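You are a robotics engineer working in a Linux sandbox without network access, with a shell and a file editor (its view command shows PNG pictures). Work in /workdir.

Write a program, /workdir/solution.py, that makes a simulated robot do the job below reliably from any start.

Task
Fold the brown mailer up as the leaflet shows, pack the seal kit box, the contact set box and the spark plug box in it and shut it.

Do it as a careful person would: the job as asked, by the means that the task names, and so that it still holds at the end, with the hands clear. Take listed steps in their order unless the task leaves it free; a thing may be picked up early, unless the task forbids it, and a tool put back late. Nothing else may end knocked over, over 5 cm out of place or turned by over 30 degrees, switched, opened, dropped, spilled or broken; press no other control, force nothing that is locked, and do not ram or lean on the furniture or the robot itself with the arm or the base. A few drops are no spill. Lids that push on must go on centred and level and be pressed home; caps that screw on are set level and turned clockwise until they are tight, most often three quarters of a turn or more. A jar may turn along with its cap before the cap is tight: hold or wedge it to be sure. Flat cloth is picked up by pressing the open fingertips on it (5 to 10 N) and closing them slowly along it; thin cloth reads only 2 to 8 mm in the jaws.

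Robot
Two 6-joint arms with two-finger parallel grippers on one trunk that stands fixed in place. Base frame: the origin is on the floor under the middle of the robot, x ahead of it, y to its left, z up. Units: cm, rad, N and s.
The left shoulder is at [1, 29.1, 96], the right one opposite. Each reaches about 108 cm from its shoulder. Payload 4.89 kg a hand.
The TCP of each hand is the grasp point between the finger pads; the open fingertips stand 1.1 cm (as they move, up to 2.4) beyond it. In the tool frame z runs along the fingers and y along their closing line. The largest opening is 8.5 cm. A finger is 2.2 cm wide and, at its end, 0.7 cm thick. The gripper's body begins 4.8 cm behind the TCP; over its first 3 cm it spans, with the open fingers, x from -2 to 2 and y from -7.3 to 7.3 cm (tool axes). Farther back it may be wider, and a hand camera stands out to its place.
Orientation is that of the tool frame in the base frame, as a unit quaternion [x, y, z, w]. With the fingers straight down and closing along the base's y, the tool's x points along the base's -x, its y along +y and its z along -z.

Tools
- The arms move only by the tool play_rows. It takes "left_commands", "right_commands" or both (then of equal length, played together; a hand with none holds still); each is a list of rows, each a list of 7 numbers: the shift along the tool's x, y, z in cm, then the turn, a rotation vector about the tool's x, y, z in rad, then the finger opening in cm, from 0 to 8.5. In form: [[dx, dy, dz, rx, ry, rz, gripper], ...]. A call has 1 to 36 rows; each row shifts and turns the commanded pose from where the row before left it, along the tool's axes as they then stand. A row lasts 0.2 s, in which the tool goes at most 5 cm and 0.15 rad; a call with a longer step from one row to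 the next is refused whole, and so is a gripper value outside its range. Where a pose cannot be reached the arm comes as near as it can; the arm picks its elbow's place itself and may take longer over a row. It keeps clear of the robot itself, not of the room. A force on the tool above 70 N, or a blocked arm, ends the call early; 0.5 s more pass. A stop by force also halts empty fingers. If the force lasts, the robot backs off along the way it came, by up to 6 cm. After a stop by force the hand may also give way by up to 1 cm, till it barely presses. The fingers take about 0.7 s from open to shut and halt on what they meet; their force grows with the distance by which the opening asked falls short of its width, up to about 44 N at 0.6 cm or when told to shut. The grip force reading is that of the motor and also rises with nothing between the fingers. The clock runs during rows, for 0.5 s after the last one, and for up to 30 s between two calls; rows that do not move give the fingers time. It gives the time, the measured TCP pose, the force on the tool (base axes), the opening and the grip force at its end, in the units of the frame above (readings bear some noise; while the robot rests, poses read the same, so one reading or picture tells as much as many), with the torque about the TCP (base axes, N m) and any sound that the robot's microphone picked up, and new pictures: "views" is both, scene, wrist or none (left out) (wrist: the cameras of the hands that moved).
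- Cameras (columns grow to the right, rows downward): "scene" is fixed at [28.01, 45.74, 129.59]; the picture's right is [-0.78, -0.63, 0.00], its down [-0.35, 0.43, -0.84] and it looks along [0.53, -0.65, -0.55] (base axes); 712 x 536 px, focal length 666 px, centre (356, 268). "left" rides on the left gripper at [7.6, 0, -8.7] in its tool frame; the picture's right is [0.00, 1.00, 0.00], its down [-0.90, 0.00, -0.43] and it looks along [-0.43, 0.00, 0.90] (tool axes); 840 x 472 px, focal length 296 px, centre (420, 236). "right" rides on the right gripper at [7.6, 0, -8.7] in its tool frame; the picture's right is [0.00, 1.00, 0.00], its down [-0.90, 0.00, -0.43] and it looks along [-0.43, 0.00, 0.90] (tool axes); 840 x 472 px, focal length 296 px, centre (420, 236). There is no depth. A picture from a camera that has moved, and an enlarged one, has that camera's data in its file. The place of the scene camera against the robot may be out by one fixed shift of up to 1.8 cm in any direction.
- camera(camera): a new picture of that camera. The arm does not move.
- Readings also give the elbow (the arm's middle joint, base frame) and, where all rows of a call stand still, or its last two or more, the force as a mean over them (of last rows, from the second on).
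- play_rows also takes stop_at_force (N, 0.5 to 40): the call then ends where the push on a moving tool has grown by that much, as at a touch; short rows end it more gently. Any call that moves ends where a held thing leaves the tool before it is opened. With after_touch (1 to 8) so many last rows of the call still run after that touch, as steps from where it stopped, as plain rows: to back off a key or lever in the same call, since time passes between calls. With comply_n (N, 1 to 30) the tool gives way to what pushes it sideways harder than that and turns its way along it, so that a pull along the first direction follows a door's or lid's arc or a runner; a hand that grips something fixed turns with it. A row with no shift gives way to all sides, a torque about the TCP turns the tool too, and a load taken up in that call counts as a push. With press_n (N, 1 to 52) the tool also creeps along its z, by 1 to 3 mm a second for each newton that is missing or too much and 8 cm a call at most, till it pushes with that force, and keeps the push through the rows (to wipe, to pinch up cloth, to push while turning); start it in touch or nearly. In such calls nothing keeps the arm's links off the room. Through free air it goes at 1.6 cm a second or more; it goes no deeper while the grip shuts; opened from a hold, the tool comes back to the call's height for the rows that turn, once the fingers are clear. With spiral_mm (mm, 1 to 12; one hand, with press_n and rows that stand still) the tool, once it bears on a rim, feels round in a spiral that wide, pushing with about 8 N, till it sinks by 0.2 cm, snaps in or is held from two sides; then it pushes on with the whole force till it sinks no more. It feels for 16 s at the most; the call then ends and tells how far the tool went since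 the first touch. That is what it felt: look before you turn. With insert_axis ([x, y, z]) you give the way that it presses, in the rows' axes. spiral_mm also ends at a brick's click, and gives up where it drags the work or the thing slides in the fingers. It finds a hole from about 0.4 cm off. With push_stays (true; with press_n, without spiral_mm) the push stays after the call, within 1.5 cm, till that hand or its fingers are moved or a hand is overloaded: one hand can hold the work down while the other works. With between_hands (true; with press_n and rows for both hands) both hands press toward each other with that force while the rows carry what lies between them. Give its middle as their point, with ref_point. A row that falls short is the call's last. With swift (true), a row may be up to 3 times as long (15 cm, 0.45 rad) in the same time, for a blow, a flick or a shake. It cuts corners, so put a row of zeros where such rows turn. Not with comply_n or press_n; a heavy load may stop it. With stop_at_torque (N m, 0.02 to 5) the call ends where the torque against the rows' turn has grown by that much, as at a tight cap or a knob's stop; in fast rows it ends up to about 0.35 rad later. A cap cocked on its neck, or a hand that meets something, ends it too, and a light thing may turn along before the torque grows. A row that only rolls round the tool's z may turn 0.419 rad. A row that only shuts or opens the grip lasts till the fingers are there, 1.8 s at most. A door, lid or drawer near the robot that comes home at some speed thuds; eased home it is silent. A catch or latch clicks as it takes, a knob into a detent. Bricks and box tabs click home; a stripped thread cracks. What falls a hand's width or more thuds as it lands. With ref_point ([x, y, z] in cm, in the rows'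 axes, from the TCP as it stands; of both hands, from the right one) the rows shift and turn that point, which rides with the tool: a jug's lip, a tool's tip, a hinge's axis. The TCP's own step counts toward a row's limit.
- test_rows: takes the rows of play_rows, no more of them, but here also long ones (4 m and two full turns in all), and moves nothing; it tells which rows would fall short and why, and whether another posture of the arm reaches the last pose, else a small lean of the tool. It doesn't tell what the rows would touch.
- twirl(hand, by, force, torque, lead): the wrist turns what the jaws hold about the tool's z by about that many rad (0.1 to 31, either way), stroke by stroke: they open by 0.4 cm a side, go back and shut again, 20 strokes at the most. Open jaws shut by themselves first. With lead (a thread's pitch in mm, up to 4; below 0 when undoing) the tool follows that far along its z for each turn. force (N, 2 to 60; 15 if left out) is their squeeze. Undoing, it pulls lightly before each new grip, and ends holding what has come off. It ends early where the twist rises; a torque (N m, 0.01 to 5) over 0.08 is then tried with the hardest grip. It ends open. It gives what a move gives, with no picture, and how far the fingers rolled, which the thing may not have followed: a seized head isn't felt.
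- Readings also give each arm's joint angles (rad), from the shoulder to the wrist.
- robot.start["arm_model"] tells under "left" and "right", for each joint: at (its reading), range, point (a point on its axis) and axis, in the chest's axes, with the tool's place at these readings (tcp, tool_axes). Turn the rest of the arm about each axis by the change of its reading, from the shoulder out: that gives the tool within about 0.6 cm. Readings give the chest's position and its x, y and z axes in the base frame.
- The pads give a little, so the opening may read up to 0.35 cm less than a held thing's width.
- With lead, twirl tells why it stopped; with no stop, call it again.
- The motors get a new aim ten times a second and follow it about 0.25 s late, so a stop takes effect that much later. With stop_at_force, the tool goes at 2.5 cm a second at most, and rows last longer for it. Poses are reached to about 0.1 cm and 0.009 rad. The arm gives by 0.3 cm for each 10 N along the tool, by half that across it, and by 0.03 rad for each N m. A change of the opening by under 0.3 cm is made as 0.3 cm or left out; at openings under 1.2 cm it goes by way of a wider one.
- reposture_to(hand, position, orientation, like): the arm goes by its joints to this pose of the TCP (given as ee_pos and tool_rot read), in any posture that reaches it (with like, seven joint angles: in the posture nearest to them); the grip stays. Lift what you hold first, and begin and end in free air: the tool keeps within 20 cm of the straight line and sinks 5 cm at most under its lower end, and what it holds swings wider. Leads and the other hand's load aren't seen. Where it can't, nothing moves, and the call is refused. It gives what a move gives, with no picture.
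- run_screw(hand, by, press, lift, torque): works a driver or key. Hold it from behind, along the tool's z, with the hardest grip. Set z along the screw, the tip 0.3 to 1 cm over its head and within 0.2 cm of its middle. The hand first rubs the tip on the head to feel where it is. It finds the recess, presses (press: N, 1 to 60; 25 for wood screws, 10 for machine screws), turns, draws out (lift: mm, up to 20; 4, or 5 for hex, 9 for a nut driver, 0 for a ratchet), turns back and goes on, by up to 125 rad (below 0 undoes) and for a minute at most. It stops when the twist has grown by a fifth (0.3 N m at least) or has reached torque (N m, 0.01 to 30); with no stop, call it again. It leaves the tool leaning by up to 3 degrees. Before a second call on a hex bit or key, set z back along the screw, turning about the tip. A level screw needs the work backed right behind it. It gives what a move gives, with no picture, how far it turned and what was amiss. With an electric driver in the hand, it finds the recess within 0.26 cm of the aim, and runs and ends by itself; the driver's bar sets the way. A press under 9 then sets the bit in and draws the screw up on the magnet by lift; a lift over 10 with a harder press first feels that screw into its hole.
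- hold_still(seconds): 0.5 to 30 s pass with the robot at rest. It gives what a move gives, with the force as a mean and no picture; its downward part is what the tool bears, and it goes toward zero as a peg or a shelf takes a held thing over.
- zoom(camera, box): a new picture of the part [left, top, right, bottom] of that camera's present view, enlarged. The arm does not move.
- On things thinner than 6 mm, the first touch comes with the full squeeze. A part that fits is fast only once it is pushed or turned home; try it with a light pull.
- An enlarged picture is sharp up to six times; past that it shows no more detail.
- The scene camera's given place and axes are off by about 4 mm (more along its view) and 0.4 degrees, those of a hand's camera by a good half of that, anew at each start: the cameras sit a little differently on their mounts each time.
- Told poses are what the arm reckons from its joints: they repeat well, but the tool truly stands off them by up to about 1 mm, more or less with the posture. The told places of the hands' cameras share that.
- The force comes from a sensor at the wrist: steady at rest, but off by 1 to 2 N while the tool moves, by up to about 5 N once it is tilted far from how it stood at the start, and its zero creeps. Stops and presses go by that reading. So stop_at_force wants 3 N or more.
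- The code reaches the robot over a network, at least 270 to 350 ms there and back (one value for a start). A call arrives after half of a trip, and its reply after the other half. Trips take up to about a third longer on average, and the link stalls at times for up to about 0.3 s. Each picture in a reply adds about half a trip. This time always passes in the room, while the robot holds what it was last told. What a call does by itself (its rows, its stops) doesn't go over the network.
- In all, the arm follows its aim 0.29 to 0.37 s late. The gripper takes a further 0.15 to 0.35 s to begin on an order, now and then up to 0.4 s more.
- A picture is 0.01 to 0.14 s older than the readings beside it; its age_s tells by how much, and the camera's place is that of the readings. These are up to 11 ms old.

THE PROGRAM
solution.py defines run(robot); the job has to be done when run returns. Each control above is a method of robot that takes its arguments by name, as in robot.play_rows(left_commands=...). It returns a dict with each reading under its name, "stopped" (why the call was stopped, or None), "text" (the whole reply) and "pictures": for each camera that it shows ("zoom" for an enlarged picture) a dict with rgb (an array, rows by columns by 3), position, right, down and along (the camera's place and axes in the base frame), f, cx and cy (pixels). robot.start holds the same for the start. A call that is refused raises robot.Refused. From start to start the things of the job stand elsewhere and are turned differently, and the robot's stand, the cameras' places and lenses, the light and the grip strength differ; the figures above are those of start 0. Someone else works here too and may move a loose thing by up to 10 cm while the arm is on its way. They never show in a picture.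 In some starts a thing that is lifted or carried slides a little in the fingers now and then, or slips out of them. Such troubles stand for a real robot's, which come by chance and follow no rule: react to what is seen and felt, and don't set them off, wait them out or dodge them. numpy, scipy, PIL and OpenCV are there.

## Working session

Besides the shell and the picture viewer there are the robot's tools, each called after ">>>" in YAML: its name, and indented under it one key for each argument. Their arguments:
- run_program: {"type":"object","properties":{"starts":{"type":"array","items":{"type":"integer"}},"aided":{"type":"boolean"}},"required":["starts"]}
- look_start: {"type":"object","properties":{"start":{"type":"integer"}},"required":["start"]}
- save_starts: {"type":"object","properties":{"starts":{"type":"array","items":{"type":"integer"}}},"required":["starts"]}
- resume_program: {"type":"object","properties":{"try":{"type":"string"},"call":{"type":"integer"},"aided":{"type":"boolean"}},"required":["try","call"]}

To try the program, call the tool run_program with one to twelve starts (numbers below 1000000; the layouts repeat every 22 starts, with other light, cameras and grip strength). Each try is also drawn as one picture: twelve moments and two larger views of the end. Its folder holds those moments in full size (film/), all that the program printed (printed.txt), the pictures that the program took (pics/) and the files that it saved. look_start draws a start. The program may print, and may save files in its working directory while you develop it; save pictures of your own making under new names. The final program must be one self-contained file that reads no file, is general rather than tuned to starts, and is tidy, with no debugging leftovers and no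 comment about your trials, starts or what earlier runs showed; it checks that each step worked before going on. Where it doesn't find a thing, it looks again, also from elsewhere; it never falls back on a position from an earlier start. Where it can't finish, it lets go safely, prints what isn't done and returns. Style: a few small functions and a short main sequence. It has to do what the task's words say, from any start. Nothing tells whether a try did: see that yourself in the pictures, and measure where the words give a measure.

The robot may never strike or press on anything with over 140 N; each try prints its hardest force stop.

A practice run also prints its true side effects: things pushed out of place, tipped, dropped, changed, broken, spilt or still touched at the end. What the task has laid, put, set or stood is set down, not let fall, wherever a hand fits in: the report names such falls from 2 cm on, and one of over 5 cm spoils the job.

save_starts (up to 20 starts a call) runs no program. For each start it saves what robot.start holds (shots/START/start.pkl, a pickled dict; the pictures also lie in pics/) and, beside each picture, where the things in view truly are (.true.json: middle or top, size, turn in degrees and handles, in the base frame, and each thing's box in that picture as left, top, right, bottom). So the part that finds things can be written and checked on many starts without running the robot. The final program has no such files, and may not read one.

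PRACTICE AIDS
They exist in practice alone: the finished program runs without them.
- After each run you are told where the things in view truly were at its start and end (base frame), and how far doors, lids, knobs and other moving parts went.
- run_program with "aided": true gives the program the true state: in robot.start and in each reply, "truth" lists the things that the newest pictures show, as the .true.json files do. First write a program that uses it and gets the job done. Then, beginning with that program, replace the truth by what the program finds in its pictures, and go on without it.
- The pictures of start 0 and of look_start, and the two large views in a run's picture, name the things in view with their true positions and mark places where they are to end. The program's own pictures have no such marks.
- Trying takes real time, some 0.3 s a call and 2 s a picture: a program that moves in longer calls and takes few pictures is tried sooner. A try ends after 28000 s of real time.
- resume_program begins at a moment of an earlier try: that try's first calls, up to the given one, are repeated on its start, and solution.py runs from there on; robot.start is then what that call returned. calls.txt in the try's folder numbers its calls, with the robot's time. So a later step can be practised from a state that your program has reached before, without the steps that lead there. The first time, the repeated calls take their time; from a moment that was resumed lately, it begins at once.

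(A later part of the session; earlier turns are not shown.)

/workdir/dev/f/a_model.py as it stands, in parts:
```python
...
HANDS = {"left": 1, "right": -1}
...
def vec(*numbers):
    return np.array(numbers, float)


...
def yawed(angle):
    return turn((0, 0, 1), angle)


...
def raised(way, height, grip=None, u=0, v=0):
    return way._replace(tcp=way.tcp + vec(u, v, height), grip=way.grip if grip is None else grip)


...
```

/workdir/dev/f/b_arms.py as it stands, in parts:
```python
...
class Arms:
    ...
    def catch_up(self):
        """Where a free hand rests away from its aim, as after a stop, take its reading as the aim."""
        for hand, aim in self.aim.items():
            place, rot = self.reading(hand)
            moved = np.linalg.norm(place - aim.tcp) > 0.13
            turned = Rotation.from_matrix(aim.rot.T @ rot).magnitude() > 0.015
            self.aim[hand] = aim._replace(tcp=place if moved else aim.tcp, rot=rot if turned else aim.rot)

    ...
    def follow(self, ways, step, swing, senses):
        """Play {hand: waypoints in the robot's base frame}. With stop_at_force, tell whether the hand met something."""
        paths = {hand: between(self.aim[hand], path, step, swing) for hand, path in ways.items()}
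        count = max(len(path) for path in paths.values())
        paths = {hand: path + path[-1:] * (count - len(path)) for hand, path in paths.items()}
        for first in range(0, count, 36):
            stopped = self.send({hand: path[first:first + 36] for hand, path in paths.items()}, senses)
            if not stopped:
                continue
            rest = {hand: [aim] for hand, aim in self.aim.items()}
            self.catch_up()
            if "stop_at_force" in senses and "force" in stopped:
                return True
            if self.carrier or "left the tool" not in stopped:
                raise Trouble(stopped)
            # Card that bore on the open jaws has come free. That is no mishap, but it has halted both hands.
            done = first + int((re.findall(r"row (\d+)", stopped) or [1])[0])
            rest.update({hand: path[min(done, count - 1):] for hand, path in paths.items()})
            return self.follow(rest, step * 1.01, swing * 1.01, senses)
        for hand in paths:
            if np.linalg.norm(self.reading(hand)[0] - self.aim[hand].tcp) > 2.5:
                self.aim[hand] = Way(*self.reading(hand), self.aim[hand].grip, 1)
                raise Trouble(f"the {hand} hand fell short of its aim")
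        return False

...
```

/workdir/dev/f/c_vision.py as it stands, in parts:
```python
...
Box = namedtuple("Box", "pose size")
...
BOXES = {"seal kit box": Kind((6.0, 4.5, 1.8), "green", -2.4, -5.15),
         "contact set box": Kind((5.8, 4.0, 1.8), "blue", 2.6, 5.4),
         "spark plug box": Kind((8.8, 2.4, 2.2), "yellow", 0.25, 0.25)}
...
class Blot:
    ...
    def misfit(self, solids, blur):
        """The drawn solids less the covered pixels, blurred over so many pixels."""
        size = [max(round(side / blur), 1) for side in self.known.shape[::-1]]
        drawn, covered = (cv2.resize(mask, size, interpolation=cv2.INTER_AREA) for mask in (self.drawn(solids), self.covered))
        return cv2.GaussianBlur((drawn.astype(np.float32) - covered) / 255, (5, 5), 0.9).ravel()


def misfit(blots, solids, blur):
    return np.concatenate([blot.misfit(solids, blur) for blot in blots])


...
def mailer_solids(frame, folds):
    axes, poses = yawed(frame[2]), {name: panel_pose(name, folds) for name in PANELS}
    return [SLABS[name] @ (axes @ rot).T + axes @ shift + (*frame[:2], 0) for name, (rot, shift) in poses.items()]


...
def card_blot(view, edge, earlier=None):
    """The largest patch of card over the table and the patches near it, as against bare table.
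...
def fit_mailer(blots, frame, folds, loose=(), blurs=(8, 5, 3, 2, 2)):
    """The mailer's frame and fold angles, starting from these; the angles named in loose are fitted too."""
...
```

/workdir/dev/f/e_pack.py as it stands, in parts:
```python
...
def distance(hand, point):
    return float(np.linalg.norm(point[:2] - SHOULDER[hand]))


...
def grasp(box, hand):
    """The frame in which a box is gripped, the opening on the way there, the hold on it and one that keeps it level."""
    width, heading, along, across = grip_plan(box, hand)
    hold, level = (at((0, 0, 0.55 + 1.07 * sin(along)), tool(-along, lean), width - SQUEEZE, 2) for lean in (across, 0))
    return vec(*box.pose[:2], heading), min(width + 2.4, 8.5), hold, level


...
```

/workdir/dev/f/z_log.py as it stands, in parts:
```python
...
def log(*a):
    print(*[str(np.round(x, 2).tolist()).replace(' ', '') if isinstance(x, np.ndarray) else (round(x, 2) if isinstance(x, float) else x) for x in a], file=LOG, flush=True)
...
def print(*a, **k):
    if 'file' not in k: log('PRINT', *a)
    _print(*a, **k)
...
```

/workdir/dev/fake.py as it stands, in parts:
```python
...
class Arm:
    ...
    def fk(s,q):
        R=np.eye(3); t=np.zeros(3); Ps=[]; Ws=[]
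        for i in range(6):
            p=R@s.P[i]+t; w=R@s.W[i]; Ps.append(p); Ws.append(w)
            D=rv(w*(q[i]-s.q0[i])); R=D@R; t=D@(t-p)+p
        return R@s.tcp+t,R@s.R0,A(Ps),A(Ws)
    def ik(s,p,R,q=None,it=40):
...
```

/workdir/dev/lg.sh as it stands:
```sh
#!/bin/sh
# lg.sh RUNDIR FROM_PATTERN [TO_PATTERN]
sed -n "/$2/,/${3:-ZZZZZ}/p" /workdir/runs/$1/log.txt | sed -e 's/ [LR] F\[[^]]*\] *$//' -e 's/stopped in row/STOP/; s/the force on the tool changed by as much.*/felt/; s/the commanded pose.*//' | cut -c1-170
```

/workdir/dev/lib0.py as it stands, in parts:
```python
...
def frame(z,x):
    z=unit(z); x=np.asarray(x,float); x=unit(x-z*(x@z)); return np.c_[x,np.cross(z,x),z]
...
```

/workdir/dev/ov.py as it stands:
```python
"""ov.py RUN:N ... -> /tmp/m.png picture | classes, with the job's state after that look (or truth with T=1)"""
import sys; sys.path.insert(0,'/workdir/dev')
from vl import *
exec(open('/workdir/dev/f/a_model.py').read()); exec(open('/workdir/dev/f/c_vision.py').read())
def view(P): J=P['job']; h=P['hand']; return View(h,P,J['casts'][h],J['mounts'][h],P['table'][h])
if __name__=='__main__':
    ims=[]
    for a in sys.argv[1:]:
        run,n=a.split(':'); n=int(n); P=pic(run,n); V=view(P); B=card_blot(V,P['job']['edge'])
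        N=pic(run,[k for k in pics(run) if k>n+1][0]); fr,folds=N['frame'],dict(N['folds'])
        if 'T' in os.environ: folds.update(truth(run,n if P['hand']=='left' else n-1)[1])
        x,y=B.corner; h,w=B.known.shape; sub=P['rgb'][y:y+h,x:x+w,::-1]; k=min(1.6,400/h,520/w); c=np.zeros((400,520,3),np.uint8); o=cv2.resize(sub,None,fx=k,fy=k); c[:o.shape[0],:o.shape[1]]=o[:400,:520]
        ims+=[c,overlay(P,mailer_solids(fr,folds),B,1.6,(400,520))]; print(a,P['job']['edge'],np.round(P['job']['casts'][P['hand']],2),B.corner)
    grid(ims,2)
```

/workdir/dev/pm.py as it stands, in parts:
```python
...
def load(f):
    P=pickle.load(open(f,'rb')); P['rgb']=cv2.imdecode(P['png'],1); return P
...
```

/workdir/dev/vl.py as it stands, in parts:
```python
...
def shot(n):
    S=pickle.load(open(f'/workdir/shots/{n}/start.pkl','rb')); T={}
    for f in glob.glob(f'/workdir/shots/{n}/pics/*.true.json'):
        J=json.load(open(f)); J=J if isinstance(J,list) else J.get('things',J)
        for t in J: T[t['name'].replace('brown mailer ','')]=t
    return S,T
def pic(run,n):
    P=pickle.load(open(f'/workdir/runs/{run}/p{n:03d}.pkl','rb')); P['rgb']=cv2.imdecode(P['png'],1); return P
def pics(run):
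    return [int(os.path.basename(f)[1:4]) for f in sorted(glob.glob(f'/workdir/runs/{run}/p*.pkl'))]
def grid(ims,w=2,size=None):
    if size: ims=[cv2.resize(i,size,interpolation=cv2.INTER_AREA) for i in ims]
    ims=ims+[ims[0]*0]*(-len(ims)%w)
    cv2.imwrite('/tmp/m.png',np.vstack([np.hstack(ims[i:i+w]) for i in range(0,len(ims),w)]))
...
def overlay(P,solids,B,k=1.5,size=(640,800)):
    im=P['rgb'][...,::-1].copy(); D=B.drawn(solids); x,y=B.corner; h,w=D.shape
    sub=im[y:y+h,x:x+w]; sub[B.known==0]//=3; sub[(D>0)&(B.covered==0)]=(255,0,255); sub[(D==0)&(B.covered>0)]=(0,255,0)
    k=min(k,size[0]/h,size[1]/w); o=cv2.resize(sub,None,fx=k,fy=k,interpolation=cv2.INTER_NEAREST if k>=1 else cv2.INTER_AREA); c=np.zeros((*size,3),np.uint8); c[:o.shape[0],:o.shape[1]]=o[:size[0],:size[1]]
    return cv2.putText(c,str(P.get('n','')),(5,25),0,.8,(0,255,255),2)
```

```bash
cd /workdir/dev; for s in 313 319; do echo == $s; ./lg.sh 045_start$s DROP | grep -v "err \[" | cut -c1-150 | head -42; done; grep -h LID /workdir/runs/045_*/log.txt
```

```text
== 313
    DROP spark plug box 11.6
221 carry_in:10 t524 L [0.4,11.5,7.9] F[0,-1,0] g2.35/9
222 carry_in:12 t526 L [0.3,11.5,8.0] F[0,0,0] g3.65/0
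PRINT pack the boxes: forced drop
223 let_go:10 t528 L [0.3,11.5,8.2] F[0,0,1] g5.13/0 R [-4.2,-21.9,24.9] F[0,-1,1] 
224 let_go:15 t530 L [0.4,11.6,24.0] F[0,0,0] g5.13/0 R [-4.2,-21.9,24.9] F[0,0,1] 
225 _park2:0 t533 L [-2.0,22.1,25.1] F[0,-1,0] R [-4.0,-21.8,25.0] F[-1,0,1] 
    SEE True [71.44,4.26,2.67] amiss 0.0024 front=88 back=92 lid=-17 frontE=91 backE=92 outer=89 top=89 inner=90 frontER=90 backER=90 outerR=91 topR=9
228 look_in:2 t538 L [-1.0,9.2,15.1] F[1,0,1] g6.05/0
    SEE True [71.37,4.34,2.56] amiss 0.0020 front=88 back=91 lid=-16 frontE=91 backE=92 outer=89 top=90 inner=90 frontER=90 backER=90 outerR=90 topR=9
    BOX seal kit box [72.46,-1.88,1.38]  true [72.2,-1.2,75.2,-178.0]
    BOX spark plug box [71.42,16.07,1.99]  true [71.3,15.8,75.1,2.0]
    BOX contact set box [71.44,10.18,181.89]  true [71.2,10.0,75.2,4.0]
231 drag:3 t543 L [0.6,11.7,9.2] F[1,0,1]
232 drag:4 t550 L [0.5,11.9,2.3] F[1,1,2] R F[0,0,1] STOP 30 (left hand): felt
233 drag:6 t557 L [0.6,16.8,0.1] F[0,-4,5]
234 drag:8 t560 L [0.6,16.9,7.9] F[1,0,1]
235 _park2:0 t562 L [-2.0,22.1,24.8] F[1,0,0] R [-4.0,-21.8,25.0] F[0,0,1] 
    SEE True [71.44,4.27,2.67] amiss 0.0022 front=88 back=91 lid=-17 frontE=91 backE=92 outer=89 top=90 inner=90 frontER=90 backER=90 outerR=90 topR=9
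238 look_in:2 t566 L F[0,0,0] R [-0.9,-4.8,15.1] F[0,-1,1] g6.08/0 
    SEE True [71.38,4.33,2.68] amiss 0.0037 front=90 back=91 lid=-16 frontE=91 backE=92 outer=90 top=90 inner=90 frontER=90 backER=90 outerR=89 topR=9
    BOX seal kit box [72.23,-1.09,1.79]  true [72.2,-1.2,75.2,-178.0]
    BOX contact set box [71.33,10.62,4.13]  true [71.2,10.0,75.2,4.0]
241 _park2:0 t571 L [-2.0,22.1,25.1] F[0,0,0] R [-4.0,-21.9,25.1] F[0,0,1] 
    SEE True [71.44,4.28,2.67] amiss 0.0021 front=88 back=92 lid=-17 frontE=91 backE=92 outer=89 top=90 inner=90 frontER=90 backER=90 outerR=91 topR=9
244 look_in:2 t576 L [-1.1,9.4,15.1] F[1,-1,1] g6.05/0
    SEE True [71.37,4.34,2.61] amiss 0.0021 front=88 back=91 lid=-17 frontE=91 backE=92 outer=89 top=91 inner=90 frontER=90 backER=90 outerR=90 topR=9
    BOX seal kit box [72.38,-1.82,1.5]  true [72.2,-1.2,75.2,-178.0]
    BOX spark plug box [71.44,16.04,181.81]  true [71.3,15.8,75.1,2.0]
    BOX contact set box [71.39,10.21,3.91]  true [71.2,10.0,75.2,4.0]
247 drag:3 t580 L [0.5,11.6,9.2] F[0,0,1]
248 drag:4 t587 L [0.5,11.8,2.3] F[1,0,2] R F[-1,0,1] STOP 31 (left hand): felt
249 drag:6 t594 L [0.7,16.7,0.1] F[0,-6,8]
250 drag:8 t596 L [0.6,16.9,7.8] F[1,0,0]
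251 _park2:0 t598 L [-2.0,22.3,24.8] F[0,-1,0] R [-4.0,-21.8,25.1] F[0,0,1] 
    SEE True [71.44,4.27,2.68] amiss 0.0022 front=88 back=91 lid=-17 frontE=91 backE=92 outer=89 top=90 inner=90 frontER=90 backER=90 outerR=90 topR=9
254 look_in:2 t603 L F[1,0,0] R [-0.9,-4.8,15.2] F[0,0,1] g6.05/0 
    SEE True [71.4,4.34,2.54] amiss 0.0058 front=89 back=92 lid=-17 frontE=91 backE=92 outer=90 top=90 inner=90 frontER=90 backER=90 outerR=89 topR=95
    BOX seal kit box [72.26,-1.11,1.48]  true [72.2,-1.2,75.2,-178.0]
    BOX contact set box [71.38,10.6,184.55]  true [71.2,10.0,75.2,4.0]
257 _park2:0 t608 L [-2.0,22.2,25.0] F[1,-1,0] R [-3.9,-21.7,25.0] F[1,0,1] 
    SEE True [71.44,4.27,2.67] amiss 0.0022 front=88 back=91 lid=-17 frontE=91 backE=92 outer=89 top=90 inner=90 frontER=90 backER=90 outerR=90 topR=9
== 319
    DROP spark plug box 10.01
261 carry_in:10 t583 L [0.2,10.0,7.7] F[0,0,-1] g2.41/6
262 carry_in:12 t585 L [0.2,10.0,7.8] F[0,1,0] g3.64/0
PRINT pack the boxes: forced drop
263 let_go:10 t588 L [0.2,10.0,8.0] F[0,1,0] g5.15/0 R [-4.0,-21.8,25.0] F[0,0,0] 
264 let_go:15 t590 L [0.4,10.0,23.8] F[0,-1,0] g5.15/0 R [-3.9,-21.8,25.0] F[1,0,0] 
265 _park2:0 t592 L [-2.1,22.1,24.9] F[0,0,0] R [-3.9,-21.8,25.0] F[1,0,0] 
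    SEE True [66.9,-3.76,2.42] amiss 0.0019 front=88 back=91 lid=-17 frontE=91 backE=91 outer=89 top=86 inner=90 frontER=89 backER=88 outerR=90 topR=9
268 look_in:2 t596 L [-1.1,11.2,14.8] F[1,0,1] g5.99/0
    SEE True [66.87,-3.7,2.1] amiss 0.0021 front=88 back=90 lid=-15 frontE=91 backE=91 outer=87 top=85 inner=90 frontER=89 backER=88 outerR=89 topR=91
    BOX seal kit box [67.73,-10.07,-0.58]  true [67.4,-9.1,75.2,1.0]
    BOX contact set box [67.08,2.06,2.63]  true [66.9,2.0,75.2,3.0]
    BOX spark plug box [67.03,10.48,184.55]  true [66.8,10.2,75.1,-175.0]
271 drag:3 t601 L [0.6,14.2,9.0] F[0,0,1]
272 drag:4 t608 L [0.5,14.3,2.3] F[-3,1,6] R F[1,0,0] STOP 30 (left hand): felt
273 drag:6 t615 L [0.6,19.0,0.1] F[0,-8,9]
274 drag:8 t617 L [0.7,19.3,7.7] F[0,-1,0]
275 _park2:0 t619 L [-2.0,22.2,24.5] F[0,0,0] R [-3.8,-21.8,25.0] F[1,0,0] 
    SEE True [66.89,-3.76,2.39] amiss 0.0021 front=88 back=91 lid=-17 frontE=91 backE=91 outer=89 top=85 inner=90 frontER=89 backER=88 outerR=90 topR=
278 look_in:2 t623 L F[0,0,0] R [-1.0,-4.9,15.0] F[0,0,0] g5.99/0 
    SEE True [66.86,-3.71,2.28] amiss 0.0090 front=89 back=91 lid=-18 frontE=91 backE=91 outer=90 top=84 inner=90 frontER=89 backER=88 outerR=89 topR=
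    BOX seal kit box [67.52,-9.09,181.37]  true [67.4,-9.1,75.2,1.0]
    BOX contact set box [67.09,2.61,183.64]  true [66.9,2.0,75.2,3.0]
281 _park2:0 t630 L [-2.1,22.1,25.0] F[0,0,0] R [-3.8,-21.8,25.0] F[1,0,0] 
    SEE True [66.92,-3.76,2.38] amiss 0.0019 front=88 back=91 lid=-17 frontE=91 backE=91 outer=89 top=84 inner=90 frontER=89 backER=88 outerR=90 topR=
284 look_in:2 t634 L [-1.1,11.4,14.8] F[0,0,0] g5.96/0
    SEE True [66.86,-3.69,2.13] amiss 0.0022 front=88 back=90 lid=-16 frontE=91 backE=91 outer=87 top=83 inner=90 frontER=89 backER=88 outerR=89 topR=
    BOX seal kit box [67.75,-10.02,-0.14]  true [67.4,-9.1,75.2,1.0]
    BOX contact set box [67.17,2.06,181.55]  true [66.9,2.0,75.2,3.0]
    BOX spark plug box [67.05,10.44,3.72]  true [66.8,10.2,75.1,-175.0]
287 drag:3 t639 L [0.5,14.2,9.0] F[-1,-1,1]
288 drag:4 t645 L [0.6,14.4,2.3] F[0,-1,0] R F[1,0,0] STOP 30 (left hand): felt
289 drag:6 t653 L [0.7,19.0,0.1] F[-1,-8,9]
290 drag:8 t654 L [0.7,19.2,7.7] F[0,0,0]
291 _park2:0 t656 L [-2.0,22.2,24.6] F[0,-1,0] R [-3.9,-21.9,25.0] F[1,0,0] 
    SEE True [66.89,-3.77,2.36] amiss 0.0019 front=88 back=91 lid=-17 frontE=91 backE=91 outer=89 top=83 inner=90 frontER=89 backER=88 outerR=90 topR=
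294 look_in:2 t662 L F[0,0,0] R [-1.1,-5.1,15.1] F[1,0,0] g5.99/0 
    SEE True [66.84,-3.72,2.4] amiss 0.0036 front=89 back=91 lid=-16 frontE=91 backE=91 outer=90 top=83 inner=90 frontER=89 backER=88 outerR=89 topR=9
    BOX seal kit box [67.55,-9.07,0.22]  true [67.4,-9.1,75.2,1.0]
    BOX contact set box [67.09,2.62,183.97]  true [66.9,2.0,75.2,3.0]
297 _park2:0 t667 L [-2.1,22.1,24.9] F[0,0,0] R [-4.0,-21.9,25.0] F[1,0,0] 
    SEE True [66.9,-3.75,2.41] amiss 0.0019 front=88 back=91 lid=-17 frontE=91 backE=91 outer=89 top=82 inner=90 frontER=89 backER=88 outerR=90 topR=9
    LID False -21.82
    LID True 86.94
    LID False -22.17
    LID True 86.22
    LID False -22.35
    LID True 85.53
    LID False -20.7
    LID True 86.37
```

```bash
cd /workdir/dev; for s in 322 329 316; do echo == $s; ./lg.sh 045_start$s DROP | grep -v -e "err \[" -e SEE -e let_go -e _park | cut -c1-150 | head -26; done; echo; grep -h -B1 "PRINT.*\(left the tool\|slipped\)" /workdir/runs/0{39,40,44,45}_*/log.txt | grep -v -e PRINT -e '^--' | cut -c1-120
```

```text
== 322
    DROP contact set box -11.41
213 carry_in:10 t516 L F[0,0,0] R [0.5,-11.4,7.9] F[0,0,1] g3.96/6 
214 carry_in:12 t517 L F[0,0,0] R [0.5,-11.4,8.1] F[0,0,1] g5.32/0 
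PRINT pack the boxes: forced drop
220 look_in:2 t528 L F[0,0,0] R [-0.9,-11.6,15.0] F[0,0,1] g6.04/0 
    BOX contact set box [67.77,-10.59,185.87]  true [67.9,-10.6,74.9,-173.0]
    BOX seal kit box [67.07,-1.31,182.05]  true [67.1,-1.5,75.2,1.0]
223 drag:3 t534 L F[0,0,0] R [1.0,-14.7,9.2] F[0,0,2] 
224 drag:4 t541 L F[0,0,0] R [1.0,-14.7,1.9] F[0,0,4] STOP 32 (right hand): felt
225 drag:6 t549 L F[0,0,0] R [0.8,-20.1,0.4] F[0,0,2] 
226 drag:8 t551 L F[0,0,0] R [0.7,-20.1,8.4] F[0,0,2] 
230 pick:6 t558 L F[1,0,0] R [0.8,-14.6,10.0] F[-1,0,1] g6.44/0 
    BOX contact set box [67.71,-10.58,6.31]  true [67.9,-10.6,74.9,-173.0]
232 pick:15 t560 L F[0,0,0] R [0.7,-14.6,4.5] F[0,0,1] g6.44/0 
233 pick:16 t563 L F[0,0,0] R [0.7,-14.6,2.1] F[0,0,2] g6.44/0 STOP 2 (right hand): felt
PRINT pack the boxes: a finger met the contact set box
239 pick:6 t574 L F[0,0,0] R [1.1,-15.3,10.1] F[0,0,1] g6.39/0 
    BOX contact set box [67.76,-10.54,5.96]  true [67.9,-10.6,74.9,-173.0]
241 pick:15 t577 L F[0,0,0] R [1.1,-15.3,4.5] F[0,0,1] g6.39/0 
242 pick:16 t579 L F[0,0,0] R [1.1,-15.3,1.7] F[-1,-1,3] g6.39/0 STOP 2 (right hand): felt
PRINT pack the boxes: a finger met the contact set box
248 pick:6 t591 L F[0,0,0] R [1.1,-15.5,10.1] F[-1,0,1] g6.36/0 
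    BOX contact set box [67.78,-10.55,6.36]  true [67.9,-10.6,74.9,-173.0]
250 pick:15 t594 L F[0,0,0] R [1.1,-15.5,4.6] F[0,0,2] g6.36/0 
251 pick:16 t596 L F[0,0,0] R [1.1,-15.4,1.6] F[-1,-1,3] g6.36/0 STOP 2 (right hand): felt
PRINT pack the boxes: a finger met the contact set box
== 329
    DROP spark plug box 12.02
237 carry_in:10 t541 L [0.3,11.9,7.7] F[0,0,0] g2.40/4
238 carry_in:12 t543 L [0.3,11.9,7.9] F[0,0,0] g3.68/0
PRINT pack the boxes: forced drop
244 look_in:2 t554 L [-1.1,9.1,14.9] F[0,0,-1] g6.00/0
    BOX spark plug box [62.09,15.43,-1.39]  true [62.0,15.3,75.1,-1.0]
    BOX seal kit box [62.8,-2.84,-2.35]  true [62.5,-1.9,75.2,-2.0]
    BOX contact set box [62.65,9.21,-0.57]  true [62.5,9.2,75.2,1.0]
247 drag:3 t558 L [-0.1,11.9,9.0] F[0,1,-1]
248 drag:4 t564 L [-0.2,12.0,2.3] F[0,-1,0] R F[-1,-1,0] STOP 30 (left hand): felt
249 drag:6 t572 L [0.0,16.8,0.1] F[-1,-9,9]
250 drag:8 t574 L [-0.0,17.1,7.7] F[1,1,-1]
254 look_in:2 t580 L F[0,-1,-1] R [-1.0,-5.0,15.0] F[-1,0,-1] g5.95/0 
    BOX seal kit box [62.38,-1.97,-1.51]  true [62.5,-1.9,75.2,-2.0]
    BOX contact set box [62.55,9.46,1.75]  true [62.5,9.2,75.2,1.0]
260 look_in:2 t592 L [-1.0,9.5,14.9] F[0,0,-1] g6.00/0
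    BOX spark plug box [62.25,17.19,178.86]  true [62.1,17.1,75.2,-1.0]
    BOX seal kit box [62.91,-2.86,175.36]  true [62.5,-1.9,75.2,-2.0]
    BOX contact set box [62.69,9.24,179.54]  true [62.5,9.2,75.2,1.0]
263 drag:3 t596 L [0.1,13.6,9.1] F[1,0,-2]
264 drag:4 t603 L [0.1,13.7,2.5] F[-3,1,3] R F[-1,0,-1] STOP 29 (left hand): felt
265 drag:6 t611 L [0.1,18.5,0.1] F[-2,-9,9]
PRINT pack the boxes: the left hand fell short of its aim
271 look_in:2 t621 L F[0,0,0] R [-1.0,-5.1,15.0] F[0,1,-1] g6.00/0 
    BOX seal kit box [62.39,-1.98,-1.03]  true [62.5,-1.9,75.2,-2.0]
    BOX contact set box [62.57,9.46,1.06]  true [62.5,9.2,75.2,1.0]
== 316
    DROP contact set box -5.49
198 carry_in:10 t498 L F[0,-1,1] R [0.5,-5.5,7.8] F[1,0,-1] g3.94/6 
199 carry_in:12 t499 L F[0,-1,1] R [0.5,-5.5,8.1] F[1,0,0] g5.24/0 
PRINT pack the boxes: forced drop
205 look_in:2 t511 L F[0,-1,0] R [-0.9,-3.4,15.0] F[0,0,-1] g5.95/0 
    BOX contact set box [63.75,-1.81,3.21]  true [62.8,-1.6,77.0,-179.0]
    BOX seal kit box None  true [63.0,-1.4,75.2,179.0]
208 drag:3 t518 L F[0,-1,0] R [1.4,-5.8,9.1] F[1,0,0] 
209 drag:4 t524 L F[0,-1,0] R [1.5,-5.9,3.9] F[1,1,2] STOP 24 (right hand): felt
210 drag:6 t532 L F[0,-1,0] R [0.5,4.9,0.3] F[1,-6,7] 
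PRINT pack the boxes: the right hand fell short of its aim
216 look_in:2 t543 L F[0,-1,0] R [-0.9,-2.7,14.7] F[1,0,-1] g5.98/0 
    BOX contact set box [63.39,1.78,183.49]  true [62.4,2.1,76.4,179.0]
    BOX seal kit box [63.41,-1.13,-1.81]  true [62.9,-1.1,75.2,179.0]
219 drag:3 t550 L F[0,-1,0] R [1.0,-3.0,8.8] F[1,0,1] 
220 drag:4 t556 L F[0,-1,0] R [1.0,-3.0,4.0] F[0,0,0] STOP 23 (right hand): felt
221 drag:6 t564 L F[0,-1,0] R [0.5,5.2,2.1] F[1,-2,4] 
222 drag:8 t566 L F[0,-1,0] R [0.4,5.4,9.9] F[1,0,-1] 
223 look_in:2 t568 L F[0,-1,0] R [-1.1,0.2,14.9] F[0,0,1] g6.05/0 
    BOX contact set box [62.04,8.72,-2.45]  true [62.0,8.5,75.2,180.0]
    BOX seal kit box [63.3,-1.2,-0.16]  true [62.9,-1.1,75.2,179.0]
229 pick:6 t581 L [14.3,32.1,9.6] F[-1,-1,1] g4.79/0
    BOX spark plug box [76.5,36.71,-55.65]  true [76.5,36.6,75.1,-56.0]
231 pick:15 t584 L [14.2,32.1,4.1] F[-1,-1,0] g4.79/0
232 pick:16 t586 L [14.2,32.1,0.7] F[0,0,1] g4.79/0
233 pick:17 t588 L [14.2,32.1,0.4] F[0,-1,1] g2.41/6

218 carry_in:6 t508 L [13.0,33.3,4.1] F[-1,0,0] g2.16/0 R F[0,-1,0] stopped in row 8 (left hand): the held thing left th
199 carry_in:6 t480 L F[0,0,0] R [0.2,-21.1,4.1] F[0,-1,0] g3.69/0 stopped in row 22 (right hand): the held thing left t
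232 carry_in:6 t543 L [25.5,36.3,3.9] F[0,0,0] g2.08/0 R F[1,0,0] stopped in row 4 (left hand): the held thing left the 
244 carry_in:6 t570 L [15.8,26.4,4.1] F[0,0,0] g2.08/0 R F[1,0,1] stopped in row 16 (left hand): the held thing left the
24 set_down:3 t43 L F[0,0,0] R [28.3,-19.6,3.6] F[-1,0,1] g4.24/0 stopped in row 1 (right hand): the held thing left the
226 carry_in:5 t514 L F[0,0,0] R [4.4,-24.5,3.9] F[0,0,-1] g3.81/0 stopped in row 15 (right hand): the held thing left t
```

```bash
cd /workdir/dev; cat > /tmp/l2.py <<'E'
import sys; sys.path.insert(0,'/workdir/dev')
from ov import *
ims=[]
for run in sys.argv[1:]:
    ns=pics(run)[-2:]; Ps=[pic(run,n) for n in ns]
    Bs=[card_blot(view(P),P['job']['edge']) for P in Ps]; fr,folds=Ps[0]['frame'],Ps[0]['folds']
    f2,_=fit_mailer(Bs,fr,folds,blurs=(5,3,2))
    print(run,ns,Ps[0]['where'],np.round(f2-fr,2))
    for f in (fr,f2): print('   ',[(a,round(float(np.sum(misfit(Bs,mailer_solids(f,{**folds,'lid':a}),2)**2)))) for a in (91,89,87,85,83,81,78)])
    ims+=[overlay(P,mailer_solids(f2,folds),B,1.5,(300,500)) for P,B in zip(Ps,Bs)]
grid(ims,2)
E
python3 /tmp/l2.py 045_start310 045_start316 045_start325 045_start328
```

```text
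045_start310 [272, 273] lid_is_down:4 [-0.01  0.03  0.05]
    [(91, 26), (89, 26), (87, 26), (85, 26), (83, 80), (81, 194), (78, 414)]
    [(91, 24), (89, 24), (87, 24), (85, 24), (83, 78), (81, 204), (78, 427)]
045_start316 [285, 286] lid_is_down:4 [-0.03 -0.02 -0.03]
    [(91, 23), (89, 22), (87, 22), (85, 23), (83, 68), (81, 178), (78, 391)]
    [(91, 21), (89, 21), (87, 21), (85, 22), (83, 73), (81, 190), (78, 393)]
045_start325 [284, 285] lid_is_down:4 [-0.05  0.07  0.05]
    [(91, 37), (89, 37), (87, 37), (85, 38), (83, 93), (81, 209), (78, 430)]
    [(91, 28), (89, 27), (87, 27), (85, 29), (83, 91), (81, 215), (78, 448)]
045_start328 [293, 294] lid_is_down:4 [-0.04 -0.06 -0.04]
    [(91, 55), (89, 55), (87, 55), (85, 55), (83, 107), (81, 218), (78, 430)]
    [(91, 49), (89, 49), (87, 48), (85, 50), (83, 103), (81, 226), (78, 448)]
```

```bash
cd /workdir/dev; ./lg.sh 045_start319 "pick:6" "DROP" | grep -v -e "err \[" -e SEE -e let_go -e _park | grep -B8 -A8 "not between" | cut -c1-150; sed -n 1,75p fake.py
```

```text
180 roll_side:33 t427 L F[0,1,29] R [-0.5,-9.5,3.2] F[1,0,0] g2.63/0 
181 roll_side:34 t429 L F[1,1,28] R [-5.5,-9.5,9.7] F[1,0,0] g2.63/0 
182 roll_side:35 t432 L [2.0,-0.0,11.4] F[0,-1,0] R [-7.9,-24.1,15.8] F[1,0,0] 
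186 pick:6 t440 L F[1,0,0] R [15.4,-29.4,10.1] F[0,0,0] g6.92/0 
    BOX seal kit box [83.28,-32.4,0.25]  true [83.2,-32.4,74.9,0.0]
188 pick:15 t442 L F[1,0,0] R [15.2,-29.2,4.6] F[0,0,0] g6.92/0 
189 pick:16 t445 L F[0,0,-1] R [15.2,-29.2,1.2] F[-1,-1,2] g6.92/1 
190 pick:17 t447 L F[1,0,0] R [15.3,-29.2,0.5] F[0,0,1] g4.23/0 
PRINT pack the boxes: the seal kit box is not between the jaws
196 pick:6 t458 L F[0,0,0] R [15.3,-29.2,10.1] F[1,0,0] g6.97/0 
    BOX seal kit box [81.98,-25.26,-1.5]  true [81.9,-25.4,74.9,-1.0]
198 pick:6 t461 L F[1,0,0] R [14.2,-22.1,10.1] F[1,0,0] g6.97/0 
    BOX seal kit box [81.95,-25.34,-1.14]  true [81.9,-25.4,74.9,-1.0]
200 pick:15 t463 L F[0,0,0] R [14.2,-22.1,4.6] F[0,0,0] g6.97/0 
201 pick:16 t466 L F[0,0,0] R [14.2,-22.1,1.1] F[1,0,1] g6.97/0 
202 pick:17 t468 L F[0,0,0] R [14.3,-22.1,0.6] F[1,0,0] g4.48/8 
203 pick:20 t469 L F[0,0,0] R [14.2,-22.1,4.0] F[1,0,-1] g4.48/8 
import numpy as np, pickle
from scipy.spatial.transform import Rotation as Rot
A=np.array
def rv(v): return Rot.from_rotvec(v).as_matrix()
class Arm:
    def __init__(s,m):
        s.idx=[0,1,3,4,5,6]
        s.q0=A(m['at'])[s.idx]; s.P=A(m['point'])[s.idx]+[0,0,96]; s.W=A(m['axis'])[s.idx]; s.W/=np.linalg.norm(s.W,axis=1)[:,None]
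        s.tcp=A(m['tcp'])+[0,0,96]; s.R0=Rot.from_matrix(A(m['tool_axes']).T).as_matrix(); s.rng=A(m['range'])[s.idx]; s.q=s.q0.copy()
    def fk(s,q):
        R=np.eye(3); t=np.zeros(3); Ps=[]; Ws=[]
        for i in range(6):
            p=R@s.P[i]+t; w=R@s.W[i]; Ps.append(p); Ws.append(w)
            D=rv(w*(q[i]-s.q0[i])); R=D@R; t=D@(t-p)+p
        return R@s.tcp+t,R@s.R0,A(Ps),A(Ws)
    def ik(s,p,R,q=None,it=40):
        q=(s.q if q is None else q).copy()
        for _ in range(it):
            x,Q,P,W=s.fk(q)
            e=np.r_[p-x,30*Rot.from_matrix(R@Q.T).as_rotvec()]
            if np.linalg.norm(e)<.01: break
            J=np.vstack([np.cross(W,x-P).T,30*W.T])
            d=J.T@np.linalg.solve(J@J.T+.5*np.eye(6),e)
            q=np.clip(q+d/max(1,np.abs(d).max()/.3),s.rng[:,0],s.rng[:,1])
        return q,np.linalg.norm(e)
    def balls(s,q,g):
        x,R,P,W=s.fk(q); out=[]
        def cap(a,b,r,name):
            for t in np.linspace(0,1,max(2,int(np.linalg.norm(b-a)/2.5))): out.append((*(a+(b-a)*t),r,name))
        side=(P[4]-P[3])/np.linalg.norm(P[4]-P[3])
        cap(P[1],P[2]+side*13.1,5.8,0); cap(P[2]+side*13.1,P[2],5.8,0); cap(P[2],P[3],4.2,1)
        cap(P[3]-side*2,P[4],4.2,2)
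        w3=x-R[:,2]*24.2; f=(w3-P[4])/10
        cap(P[4]-f*2,w3,4.2,3); cap(w3-R[:,2]*2,x-R[:,2]*11,4.3,4)
        T=lambda *v: x+R@A(v,float)
        cap(T(7.6,0,-9.5),T(8.6,0,-11.5),2.6,5); cap(T(-5,0,-11),T(-5,0,-13),2,5)
        tip=2.4-1.3*(g/8.5)**2
        for sg in (-1,1):
            cap(T(0,sg*(g/2+.4),tip-.9),T(0,sg*(g/2+.4),tip-3.5),.9,7)
            cap(T(0,sg*(g/2+1.6),tip-4.8),T(0,sg*(4.9+g*.07),-7),1.6,6); cap(T(0,sg*3,-8.5),T(0,0,-8),3,6)
        return A(out)
NAMES=['upper','fore','w1','w2','hand','cam','knuckle','finger']
import sys; sys.path.insert(0,'/workdir/dev')
from hand import parts
def polydist(X,poly):
    P=A(poly,float); Q=np.roll(P,-1,0); E=Q-P
    d=X[:,None,:2]-P; t=np.clip((d*E).sum(-1)/(E*E).sum(-1),0,1); e=np.linalg.norm(d-t[...,None]*E,axis=-1).min(1)
    cr=E[:,0]*d[...,1]-E[:,1]*d[...,0]; ins=(cr>=0).all(1)|(cr<=0).all(1)
    z=np.abs(X[:,2])-.15
    return np.where(ins,z,np.hypot(e,np.maximum(z,0)))
class Refused(Exception): pass
class Fake:
    Refused=Refused
    def __init__(s,n,verbose=True):
        s.start=pickle.load(open(f'/workdir/shots/{n}/start.pkl','rb'))
        import json
        T={}
        for c in ['scene','left','right']:
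            for t in json.load(open(f'/workdir/shots/{n}/pics/000_{c}.true.json'))['things']: T[t['name']]=t
        s.start['truth']=[dict(t,now=45) if 'now' in t else t for t in T.values()]
        s.arm={h:Arm(s.start['arm_model'][h]) for h in ('left','right')}
        s.cmd={h:s.arm[h].fk(s.arm[h].q)[:2] for h in s.arm}; s.g={h:8.5 for h in s.arm}; s.t=0; s.n=0; s.verbose=verbose; s.tag=''
    def reply(s):
        r=dict(s.start); r['t']=round(s.t,1); r['text']=''; r['pictures']=dict(r['pictures'],zoom=r['pictures']['scene'])
        for h,a in s.arm.items():
            p,R=a.fk(a.q)[:2]; r[h+'_ee_pos']=p.round(2).tolist(); r[h+'_tool_rot']=Rot.from_matrix(R).as_quat().round(3).tolist(); r[h+'_gripper_width']=s.g[h]
            r[h+'_joint angles']=np.insert(a.q,2,0).tolist()
        return r
    def note(s,bot,i,tag,S,place,SHAPES):
        s.bot,s.i0,s.tag,s.S,s.place,s.SHAPES=bot,i,tag,S,place,SHAPES
        if not hasattr(s,'over'): s.over={'left':{},'right':{}}; s.prev={'left':{},'right':{}}
    def clear(s,i,near):
        b=s.bot
        for h,sts in b.sts.items():
            if s.i0+i<len(sts):
```

```bash
cd /workdir/runs; for d in 03[6-9]_* 04[045]_*; do python3 - $d <<'E'
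import sys,re,ast,numpy as np
d=sys.argv[1]; last={}; out=[]; fr=None; prints=[]
for l in open(d+'/log.txt'):
    m=re.match(r'\s+BOX (.*? box) .*true (\[.*\])',l)
    if 'DROP' in l: break
    if l.startswith('PRINT') and 'folded' not in l: prints.append(l[6:70].strip())
    if 'set_down:7' in l or 'left the tool' in l and 'carry' in l: last={}
    s=re.match(r'\s+SEE True (\[.*?\])',l)
    if s:
        f=np.array(ast.literal_eval(s.group(1)))
        if fr is not None and np.hypot(*(f-fr)[:2])>2.5 and not slid: out.append(f'MAILER {fr.round()} -> {f.round()} after {step}')
        fr=f; slid=False
    if 'slide_blank:2' in l and 'slide_blank:2 ' not in l: slid=True
    w=re.match(r'\d+ ([a-z]\w+):',l)
    if w and w.group(1)!='let_go': step=w.group(1)
    if m:
        p=np.array(ast.literal_eval(m.group(2))); n=m.group(1)
        if n in last and np.hypot(*(p-last[n])[:2])>2: out.append(f'{n} {last[n][:2]} -> {p[:2]} frame {fr.round()}')
        last[n]=p
if out or prints: print(d,out,prints)
E
done 2>&1 | cut -c1-420
```

```text
036_start14 [] ["Not done, from this step on: the mailer can't be made out"]
036_start2 [] ['pack the boxes: stopped in row 10 (right hand): the held thing l']
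038_start11 [] ['Not done, from this step on: fold the right ears in']
038_start3 [] ['Not done, from this step on: roll the right wall in till its tab']
038_start6 [] ['roll the right wall in till its tabs click: the side wall is not', 'Not done, from this step on: roll the right wall in till its tab']
038_start9 [] ['Not done, from this step on: roll the right wall in till its tab']
039_start0 ['contact set box [ 88.4 -34.7] -> [ 82.1 -27.2] frame [66. -4.  2.]'] ['pack the boxes: the contact set box is not between the jaws']
039_start12 [] ['pack the boxes: the spark plug box is not where it was', 'pack the boxes: the spark plug box is not where it was']
039_start6 [] ['roll the right wall in till its tabs click: the side wall is not']
039_start8 [] ['pack the boxes: stopped in row 8 (left hand): the held thing lef']
040_start123 [] ['pack the boxes: stopped in row 22 (right hand): the held thing l', 'pack the boxes: stopped in row 4 (left hand): the held thing lef', 'pack the boxes: stopped in row 16 (left hand): the held thing le']
040_start124 [] ['move the spark plug box out of the way: a finger met the spark p']
040_start127 [] ['roll the right wall in till its tabs click: the side wall is not']
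044_start222 ['seal kit box [ 72.  -22.1] -> [ 83.6 -25. ] frame [62. -0. -1.]'] ['move the seal kit box out of the way: stopped in row 1 (right ha']
044_start227 [] ['move the contact set box out of the way: the contact set box is']
044_start241 ['seal kit box [ 73.6 -32.4] -> [ 82.4 -35.3] frame [62.  4. -1.]'] ['pack the boxes: the seal kit box is not between the jaws']
045_start312 [] ['move the spark plug box out of the way: the left hand fell short', 'move the spark plug box out of the way: the left hand fell short', 'move the spark plug box out of the way: the left hand fell short', 'move the spark plug box out of the way: the left hand fell short', 'move the spark plug box out of the way: the left hand fell short', "Not done: 'move the spark plug box out of the way' and the ste
045_start319 ['seal kit box [ 83.2 -32.4] -> [ 81.9 -25.4] frame [67. -4.  2.]'] ['pack the boxes: the seal kit box is not between the jaws', 'pack the boxes: stopped in row 15 (right hand): the held thing l']
045_start329 [] ['lay the blank out: the mailer has been moved', 'lay the blank out: the mailer has been moved']
```

```bash
cd /workdir/dev; python3 - <<'E'
def sub(fn, a, b):
    s = open(fn).read(); assert s.count(a) == 1, (fn, a, s.count(a)); open(fn, 'w').write(s.replace(a, b))
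sub('f/b_arms.py', '''        for hand in paths:
            if np.linalg.norm(self.reading''', '''        if "press_n" in senses:     # the hand has found its own height
            self.catch_up()
        for hand in paths:
            if np.linalg.norm(self.reading''')
sub('f/f_lid.py', '> 85', '> 84')
E
cat > /tmp/r1.py <<'E'
import sys; sys.path.insert(0,'/workdir/dev')
import fake,pickle,numpy as np
for f in 'a_model b_arms c_vision d_fold e_pack'.split(): exec(open(f'/workdir/dev/f/{f}.py').read())
S=pickle.load(open('/workdir/shots/4/start.pkl','rb'))
def ok(hand,frame,way):
    a=fake.Arm(S['arm_model'][hand]); p=vec(*frame[:2],74)+yawed(frame[2])@way.tcp; R=yawed(frame[2])@way.rot
    p0,R0=a.fk(a.q)[:2]; w=Rotation.from_matrix(R0.T@R).as_rotvec()
    for t in np.linspace(0,1,6)[1:]: a.q,e=a.ik(p0+(p-p0)*t,R0@Rotation.from_rotvec(w*t).as_matrix())
    return e
for hand,side in HANDS.items():
  for y in (42,20):
    print(hand,'y',y*side)
    for x in (90,93,96,99,102,105,108):
        out=[]
        for yaw in (0,30,60,75,90,105,120,150):
            box=Box(vec(x,y*side,yaw),BOXES['spark plug box'].size); frame,op,hold,level=grasp(box,hand)
            out.append('/'.join('%2.0f'%ok(hand,frame,raised(hold,z)) for z in (0,9,22)))
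        print(x,'d%.0f'%distance(hand,box.pose),'  '.join(out))
E
python3 /tmp/r1.py; python3 - <<'E'
import sys; sys.path.insert(0,'/workdir/dev')
from vl import *
for n in range(22):
    S,T=shot(n); o=[]
    for k in ('seal kit box','contact set box','spark plug box'):
        if k in T:
            c=T[k]['centre']; d=np.hypot(c[0]-6,abs(c[1])-42)
            if d>86: o.append((k[:5],c[:2],T[k]['yaw'],round(d)))
    print(n,o)
E
```

```text
left y 42
90 d84  0/ 0/ 0   0/ 0/ 0   0/ 0/ 0   0/ 0/ 0   0/ 0/ 0   0/ 0/ 0   0/ 0/ 0   0/ 0/ 0
93 d87  0/ 0/ 0   0/ 0/ 0   0/ 0/ 0   0/ 0/ 0   0/ 0/ 0   0/ 0/ 0   0/ 0/ 0   0/ 0/ 0
96 d90  0/ 0/ 5   0/ 0/ 5   0/ 0/ 5   0/ 0/ 5   0/ 0/ 5   0/ 0/ 5   0/ 0/ 5   0/ 0/ 5
99 d93  0/ 0/ 0   0/ 0/ 0   0/ 0/ 0   0/ 0/ 0   0/ 0/ 9   0/ 0/ 0   0/ 0/ 0   0/ 0/ 0
102 d96  0/ 0/ 0   0/ 0/ 0   0/ 0/ 0   0/ 0/ 6  13/11/43   0/ 0/ 7   0/ 0/ 0   0/ 0/ 0
105 d99  0/ 0/ 0   0/ 0/ 0   0/ 0/ 1   5/ 2/22  37/41/98   2/ 2/18   0/ 0/ 0   0/ 0/ 0
108 d102  0/ 0/ 0   0/ 0/ 0   5/20/ 3  16/14/42  51/85/99  32/16/40   5/ 1/15   0/ 0/ 0
left y 20
90 d87  0/ 0/ 0   0/ 0/ 0   0/ 0/ 0   0/ 0/ 0   0/ 0/ 0   0/ 0/ 0   0/ 0/ 0   0/ 0/ 0
93 d90  0/ 0/ 5   0/ 0/ 5   0/ 0/ 5   0/ 0/ 5   0/ 0/ 5   0/ 0/ 5   0/ 0/ 5   0/ 0/ 5
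96 d93  0/ 0/ 0   0/ 0/ 0   0/ 0/ 0   0/ 0/16   0/ 0/ 1   0/ 0/ 0   0/ 0/ 0   0/ 0/ 0
99 d96  0/ 0/ 0   0/ 0/ 0   0/ 0/ 1   2/ 9/28   0/ 0/ 6   0/ 0/ 0   0/ 0/ 0   0/ 0/ 0
102 d98  0/ 0/ 0   0/ 0/ 0   1/ 4/26  22/34/38   1/ 9/24   0/ 0/ 0   0/ 0/ 0   0/ 0/ 0
105 d101  0/ 0/ 0   0/ 0/ 0   4/14/28  19/40/72  23/33/44   3/ 2/24   0/ 0/ 0   0/ 0/ 0
108 d104  0/ 0/ 0   0/ 4/ 3  41/41/46  53/53/81  27/39/96  21/21/36   8/ 1/ 3   0/ 0/ 0
right y -42
90 d84  0/ 0/ 0   0/ 0/ 0   0/ 0/ 0   0/ 0/ 0   0/ 0/ 0   0/ 0/ 0   0/ 0/ 0   0/ 0/ 0
93 d87  0/ 0/ 0   0/ 0/ 0   0/ 0/ 0   0/ 0/ 0   0/ 0/ 0   0/ 0/ 0   0/ 0/ 0   0/ 0/ 0
96 d90  0/ 0/ 5   0/ 0/ 5   0/ 0/ 5   0/ 0/ 5   0/ 0/ 5   0/ 0/ 5   0/ 0/ 5   0/ 0/ 5
99 d93  0/ 0/ 0   0/ 0/ 0   0/ 0/ 0   0/ 0/ 0   0/ 0/ 5   0/ 0/ 0   0/ 0/ 0   0/ 0/ 0
102 d96  0/ 0/ 0   0/ 0/ 0   0/ 0/ 0   0/ 0/ 7  20/11/29   0/ 0/ 6   0/ 0/ 0   0/ 0/ 0
105 d99  0/ 0/ 0   0/ 0/ 0   0/ 0/ 0   1/ 3/29  25/33/50   4/ 9/22   0/ 0/ 1   0/ 0/ 0
108 d102  0/ 0/ 0   0/ 0/ 0   4/ 1/22   6/28/44  44/44/80  31/19/29   5/ 2/14   0/ 0/ 0
right y -20
90 d87  0/ 0/ 0   0/ 0/ 0   0/ 0/ 0   0/ 0/ 0   0/ 0/ 0   0/ 0/ 0   0/ 0/ 0   0/ 0/ 0
93 d90  0/ 0/ 5   0/ 0/ 5   0/ 0/ 5   0/ 0/ 5   0/ 0/ 5   0/ 0/ 5   0/ 0/ 5   0/ 0/ 5
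96 d93  0/ 0/ 0   0/ 0/ 0   0/ 0/ 0   0/ 0/ 0   0/ 0/ 1   0/ 0/18   0/ 0/ 0   0/ 0/ 0
99 d96  0/ 0/ 0   0/ 0/ 0   0/ 0/ 0   0/ 0/ 0   0/ 0/ 6   8/19/17   0/ 0/ 1   0/ 0/ 0
102 d98  0/ 0/ 0   0/ 0/ 0   0/ 0/ 0   0/ 0/ 0   1/ 8/17  32/34/38   0/ 4/19   0/ 0/ 0
105 d101  0/ 0/ 0   0/ 0/ 0   0/ 0/ 0   3/ 2/26   7/33/45  43/43/71  29/23/28   0/ 0/ 0
108 d104  0/ 0/ 0   0/ 0/ 0  13/ 1/16  22/21/37  26/47/99  53/53/81  22/42/48   8/ 5/24
0 []
1 [('spark', [91.9, 34.4], -142.0, 86)]
2 []
3 []
4 [('conta', [93.7, -20.0], 169.0, 90), ('spark', [96.8, 41.8], 92.0, 91)]
5 []
6 [('seal ', [96.1, -19.3], -147.0, 93)]
7 [('conta', [89.5, -12.3], -82.0, 89)]
8 [('conta', [100.3, -20.1], -178.0, 97)]
9 [('seal ', [96.0, -23.9], 172.0, 92), ('spark', [91.4, 25.4], -6.0, 87)]
10 [('conta', [94.2, -25.1], -40.0, 90), ('spark', [97.9, 22.2], 155.0, 94)]
11 []
12 [('spark', [90.7, 19.3], -165.0, 88)]
13 [('conta', [99.7, -4.9], 113.0, 101)]
14 [('seal ', [92.6, -4.1], 26.0, 95), ('conta', [92.5, -22.9], -151.0, 89)]
15 []
16 []
17 []
18 [('seal ', [92.6, -17.0], 18.0, 90), ('spark', [99.7, 28.7], 29.0, 95)]
19 []
20 []
21 [('conta', [94.6, -28.6], -62.0, 90)]
```

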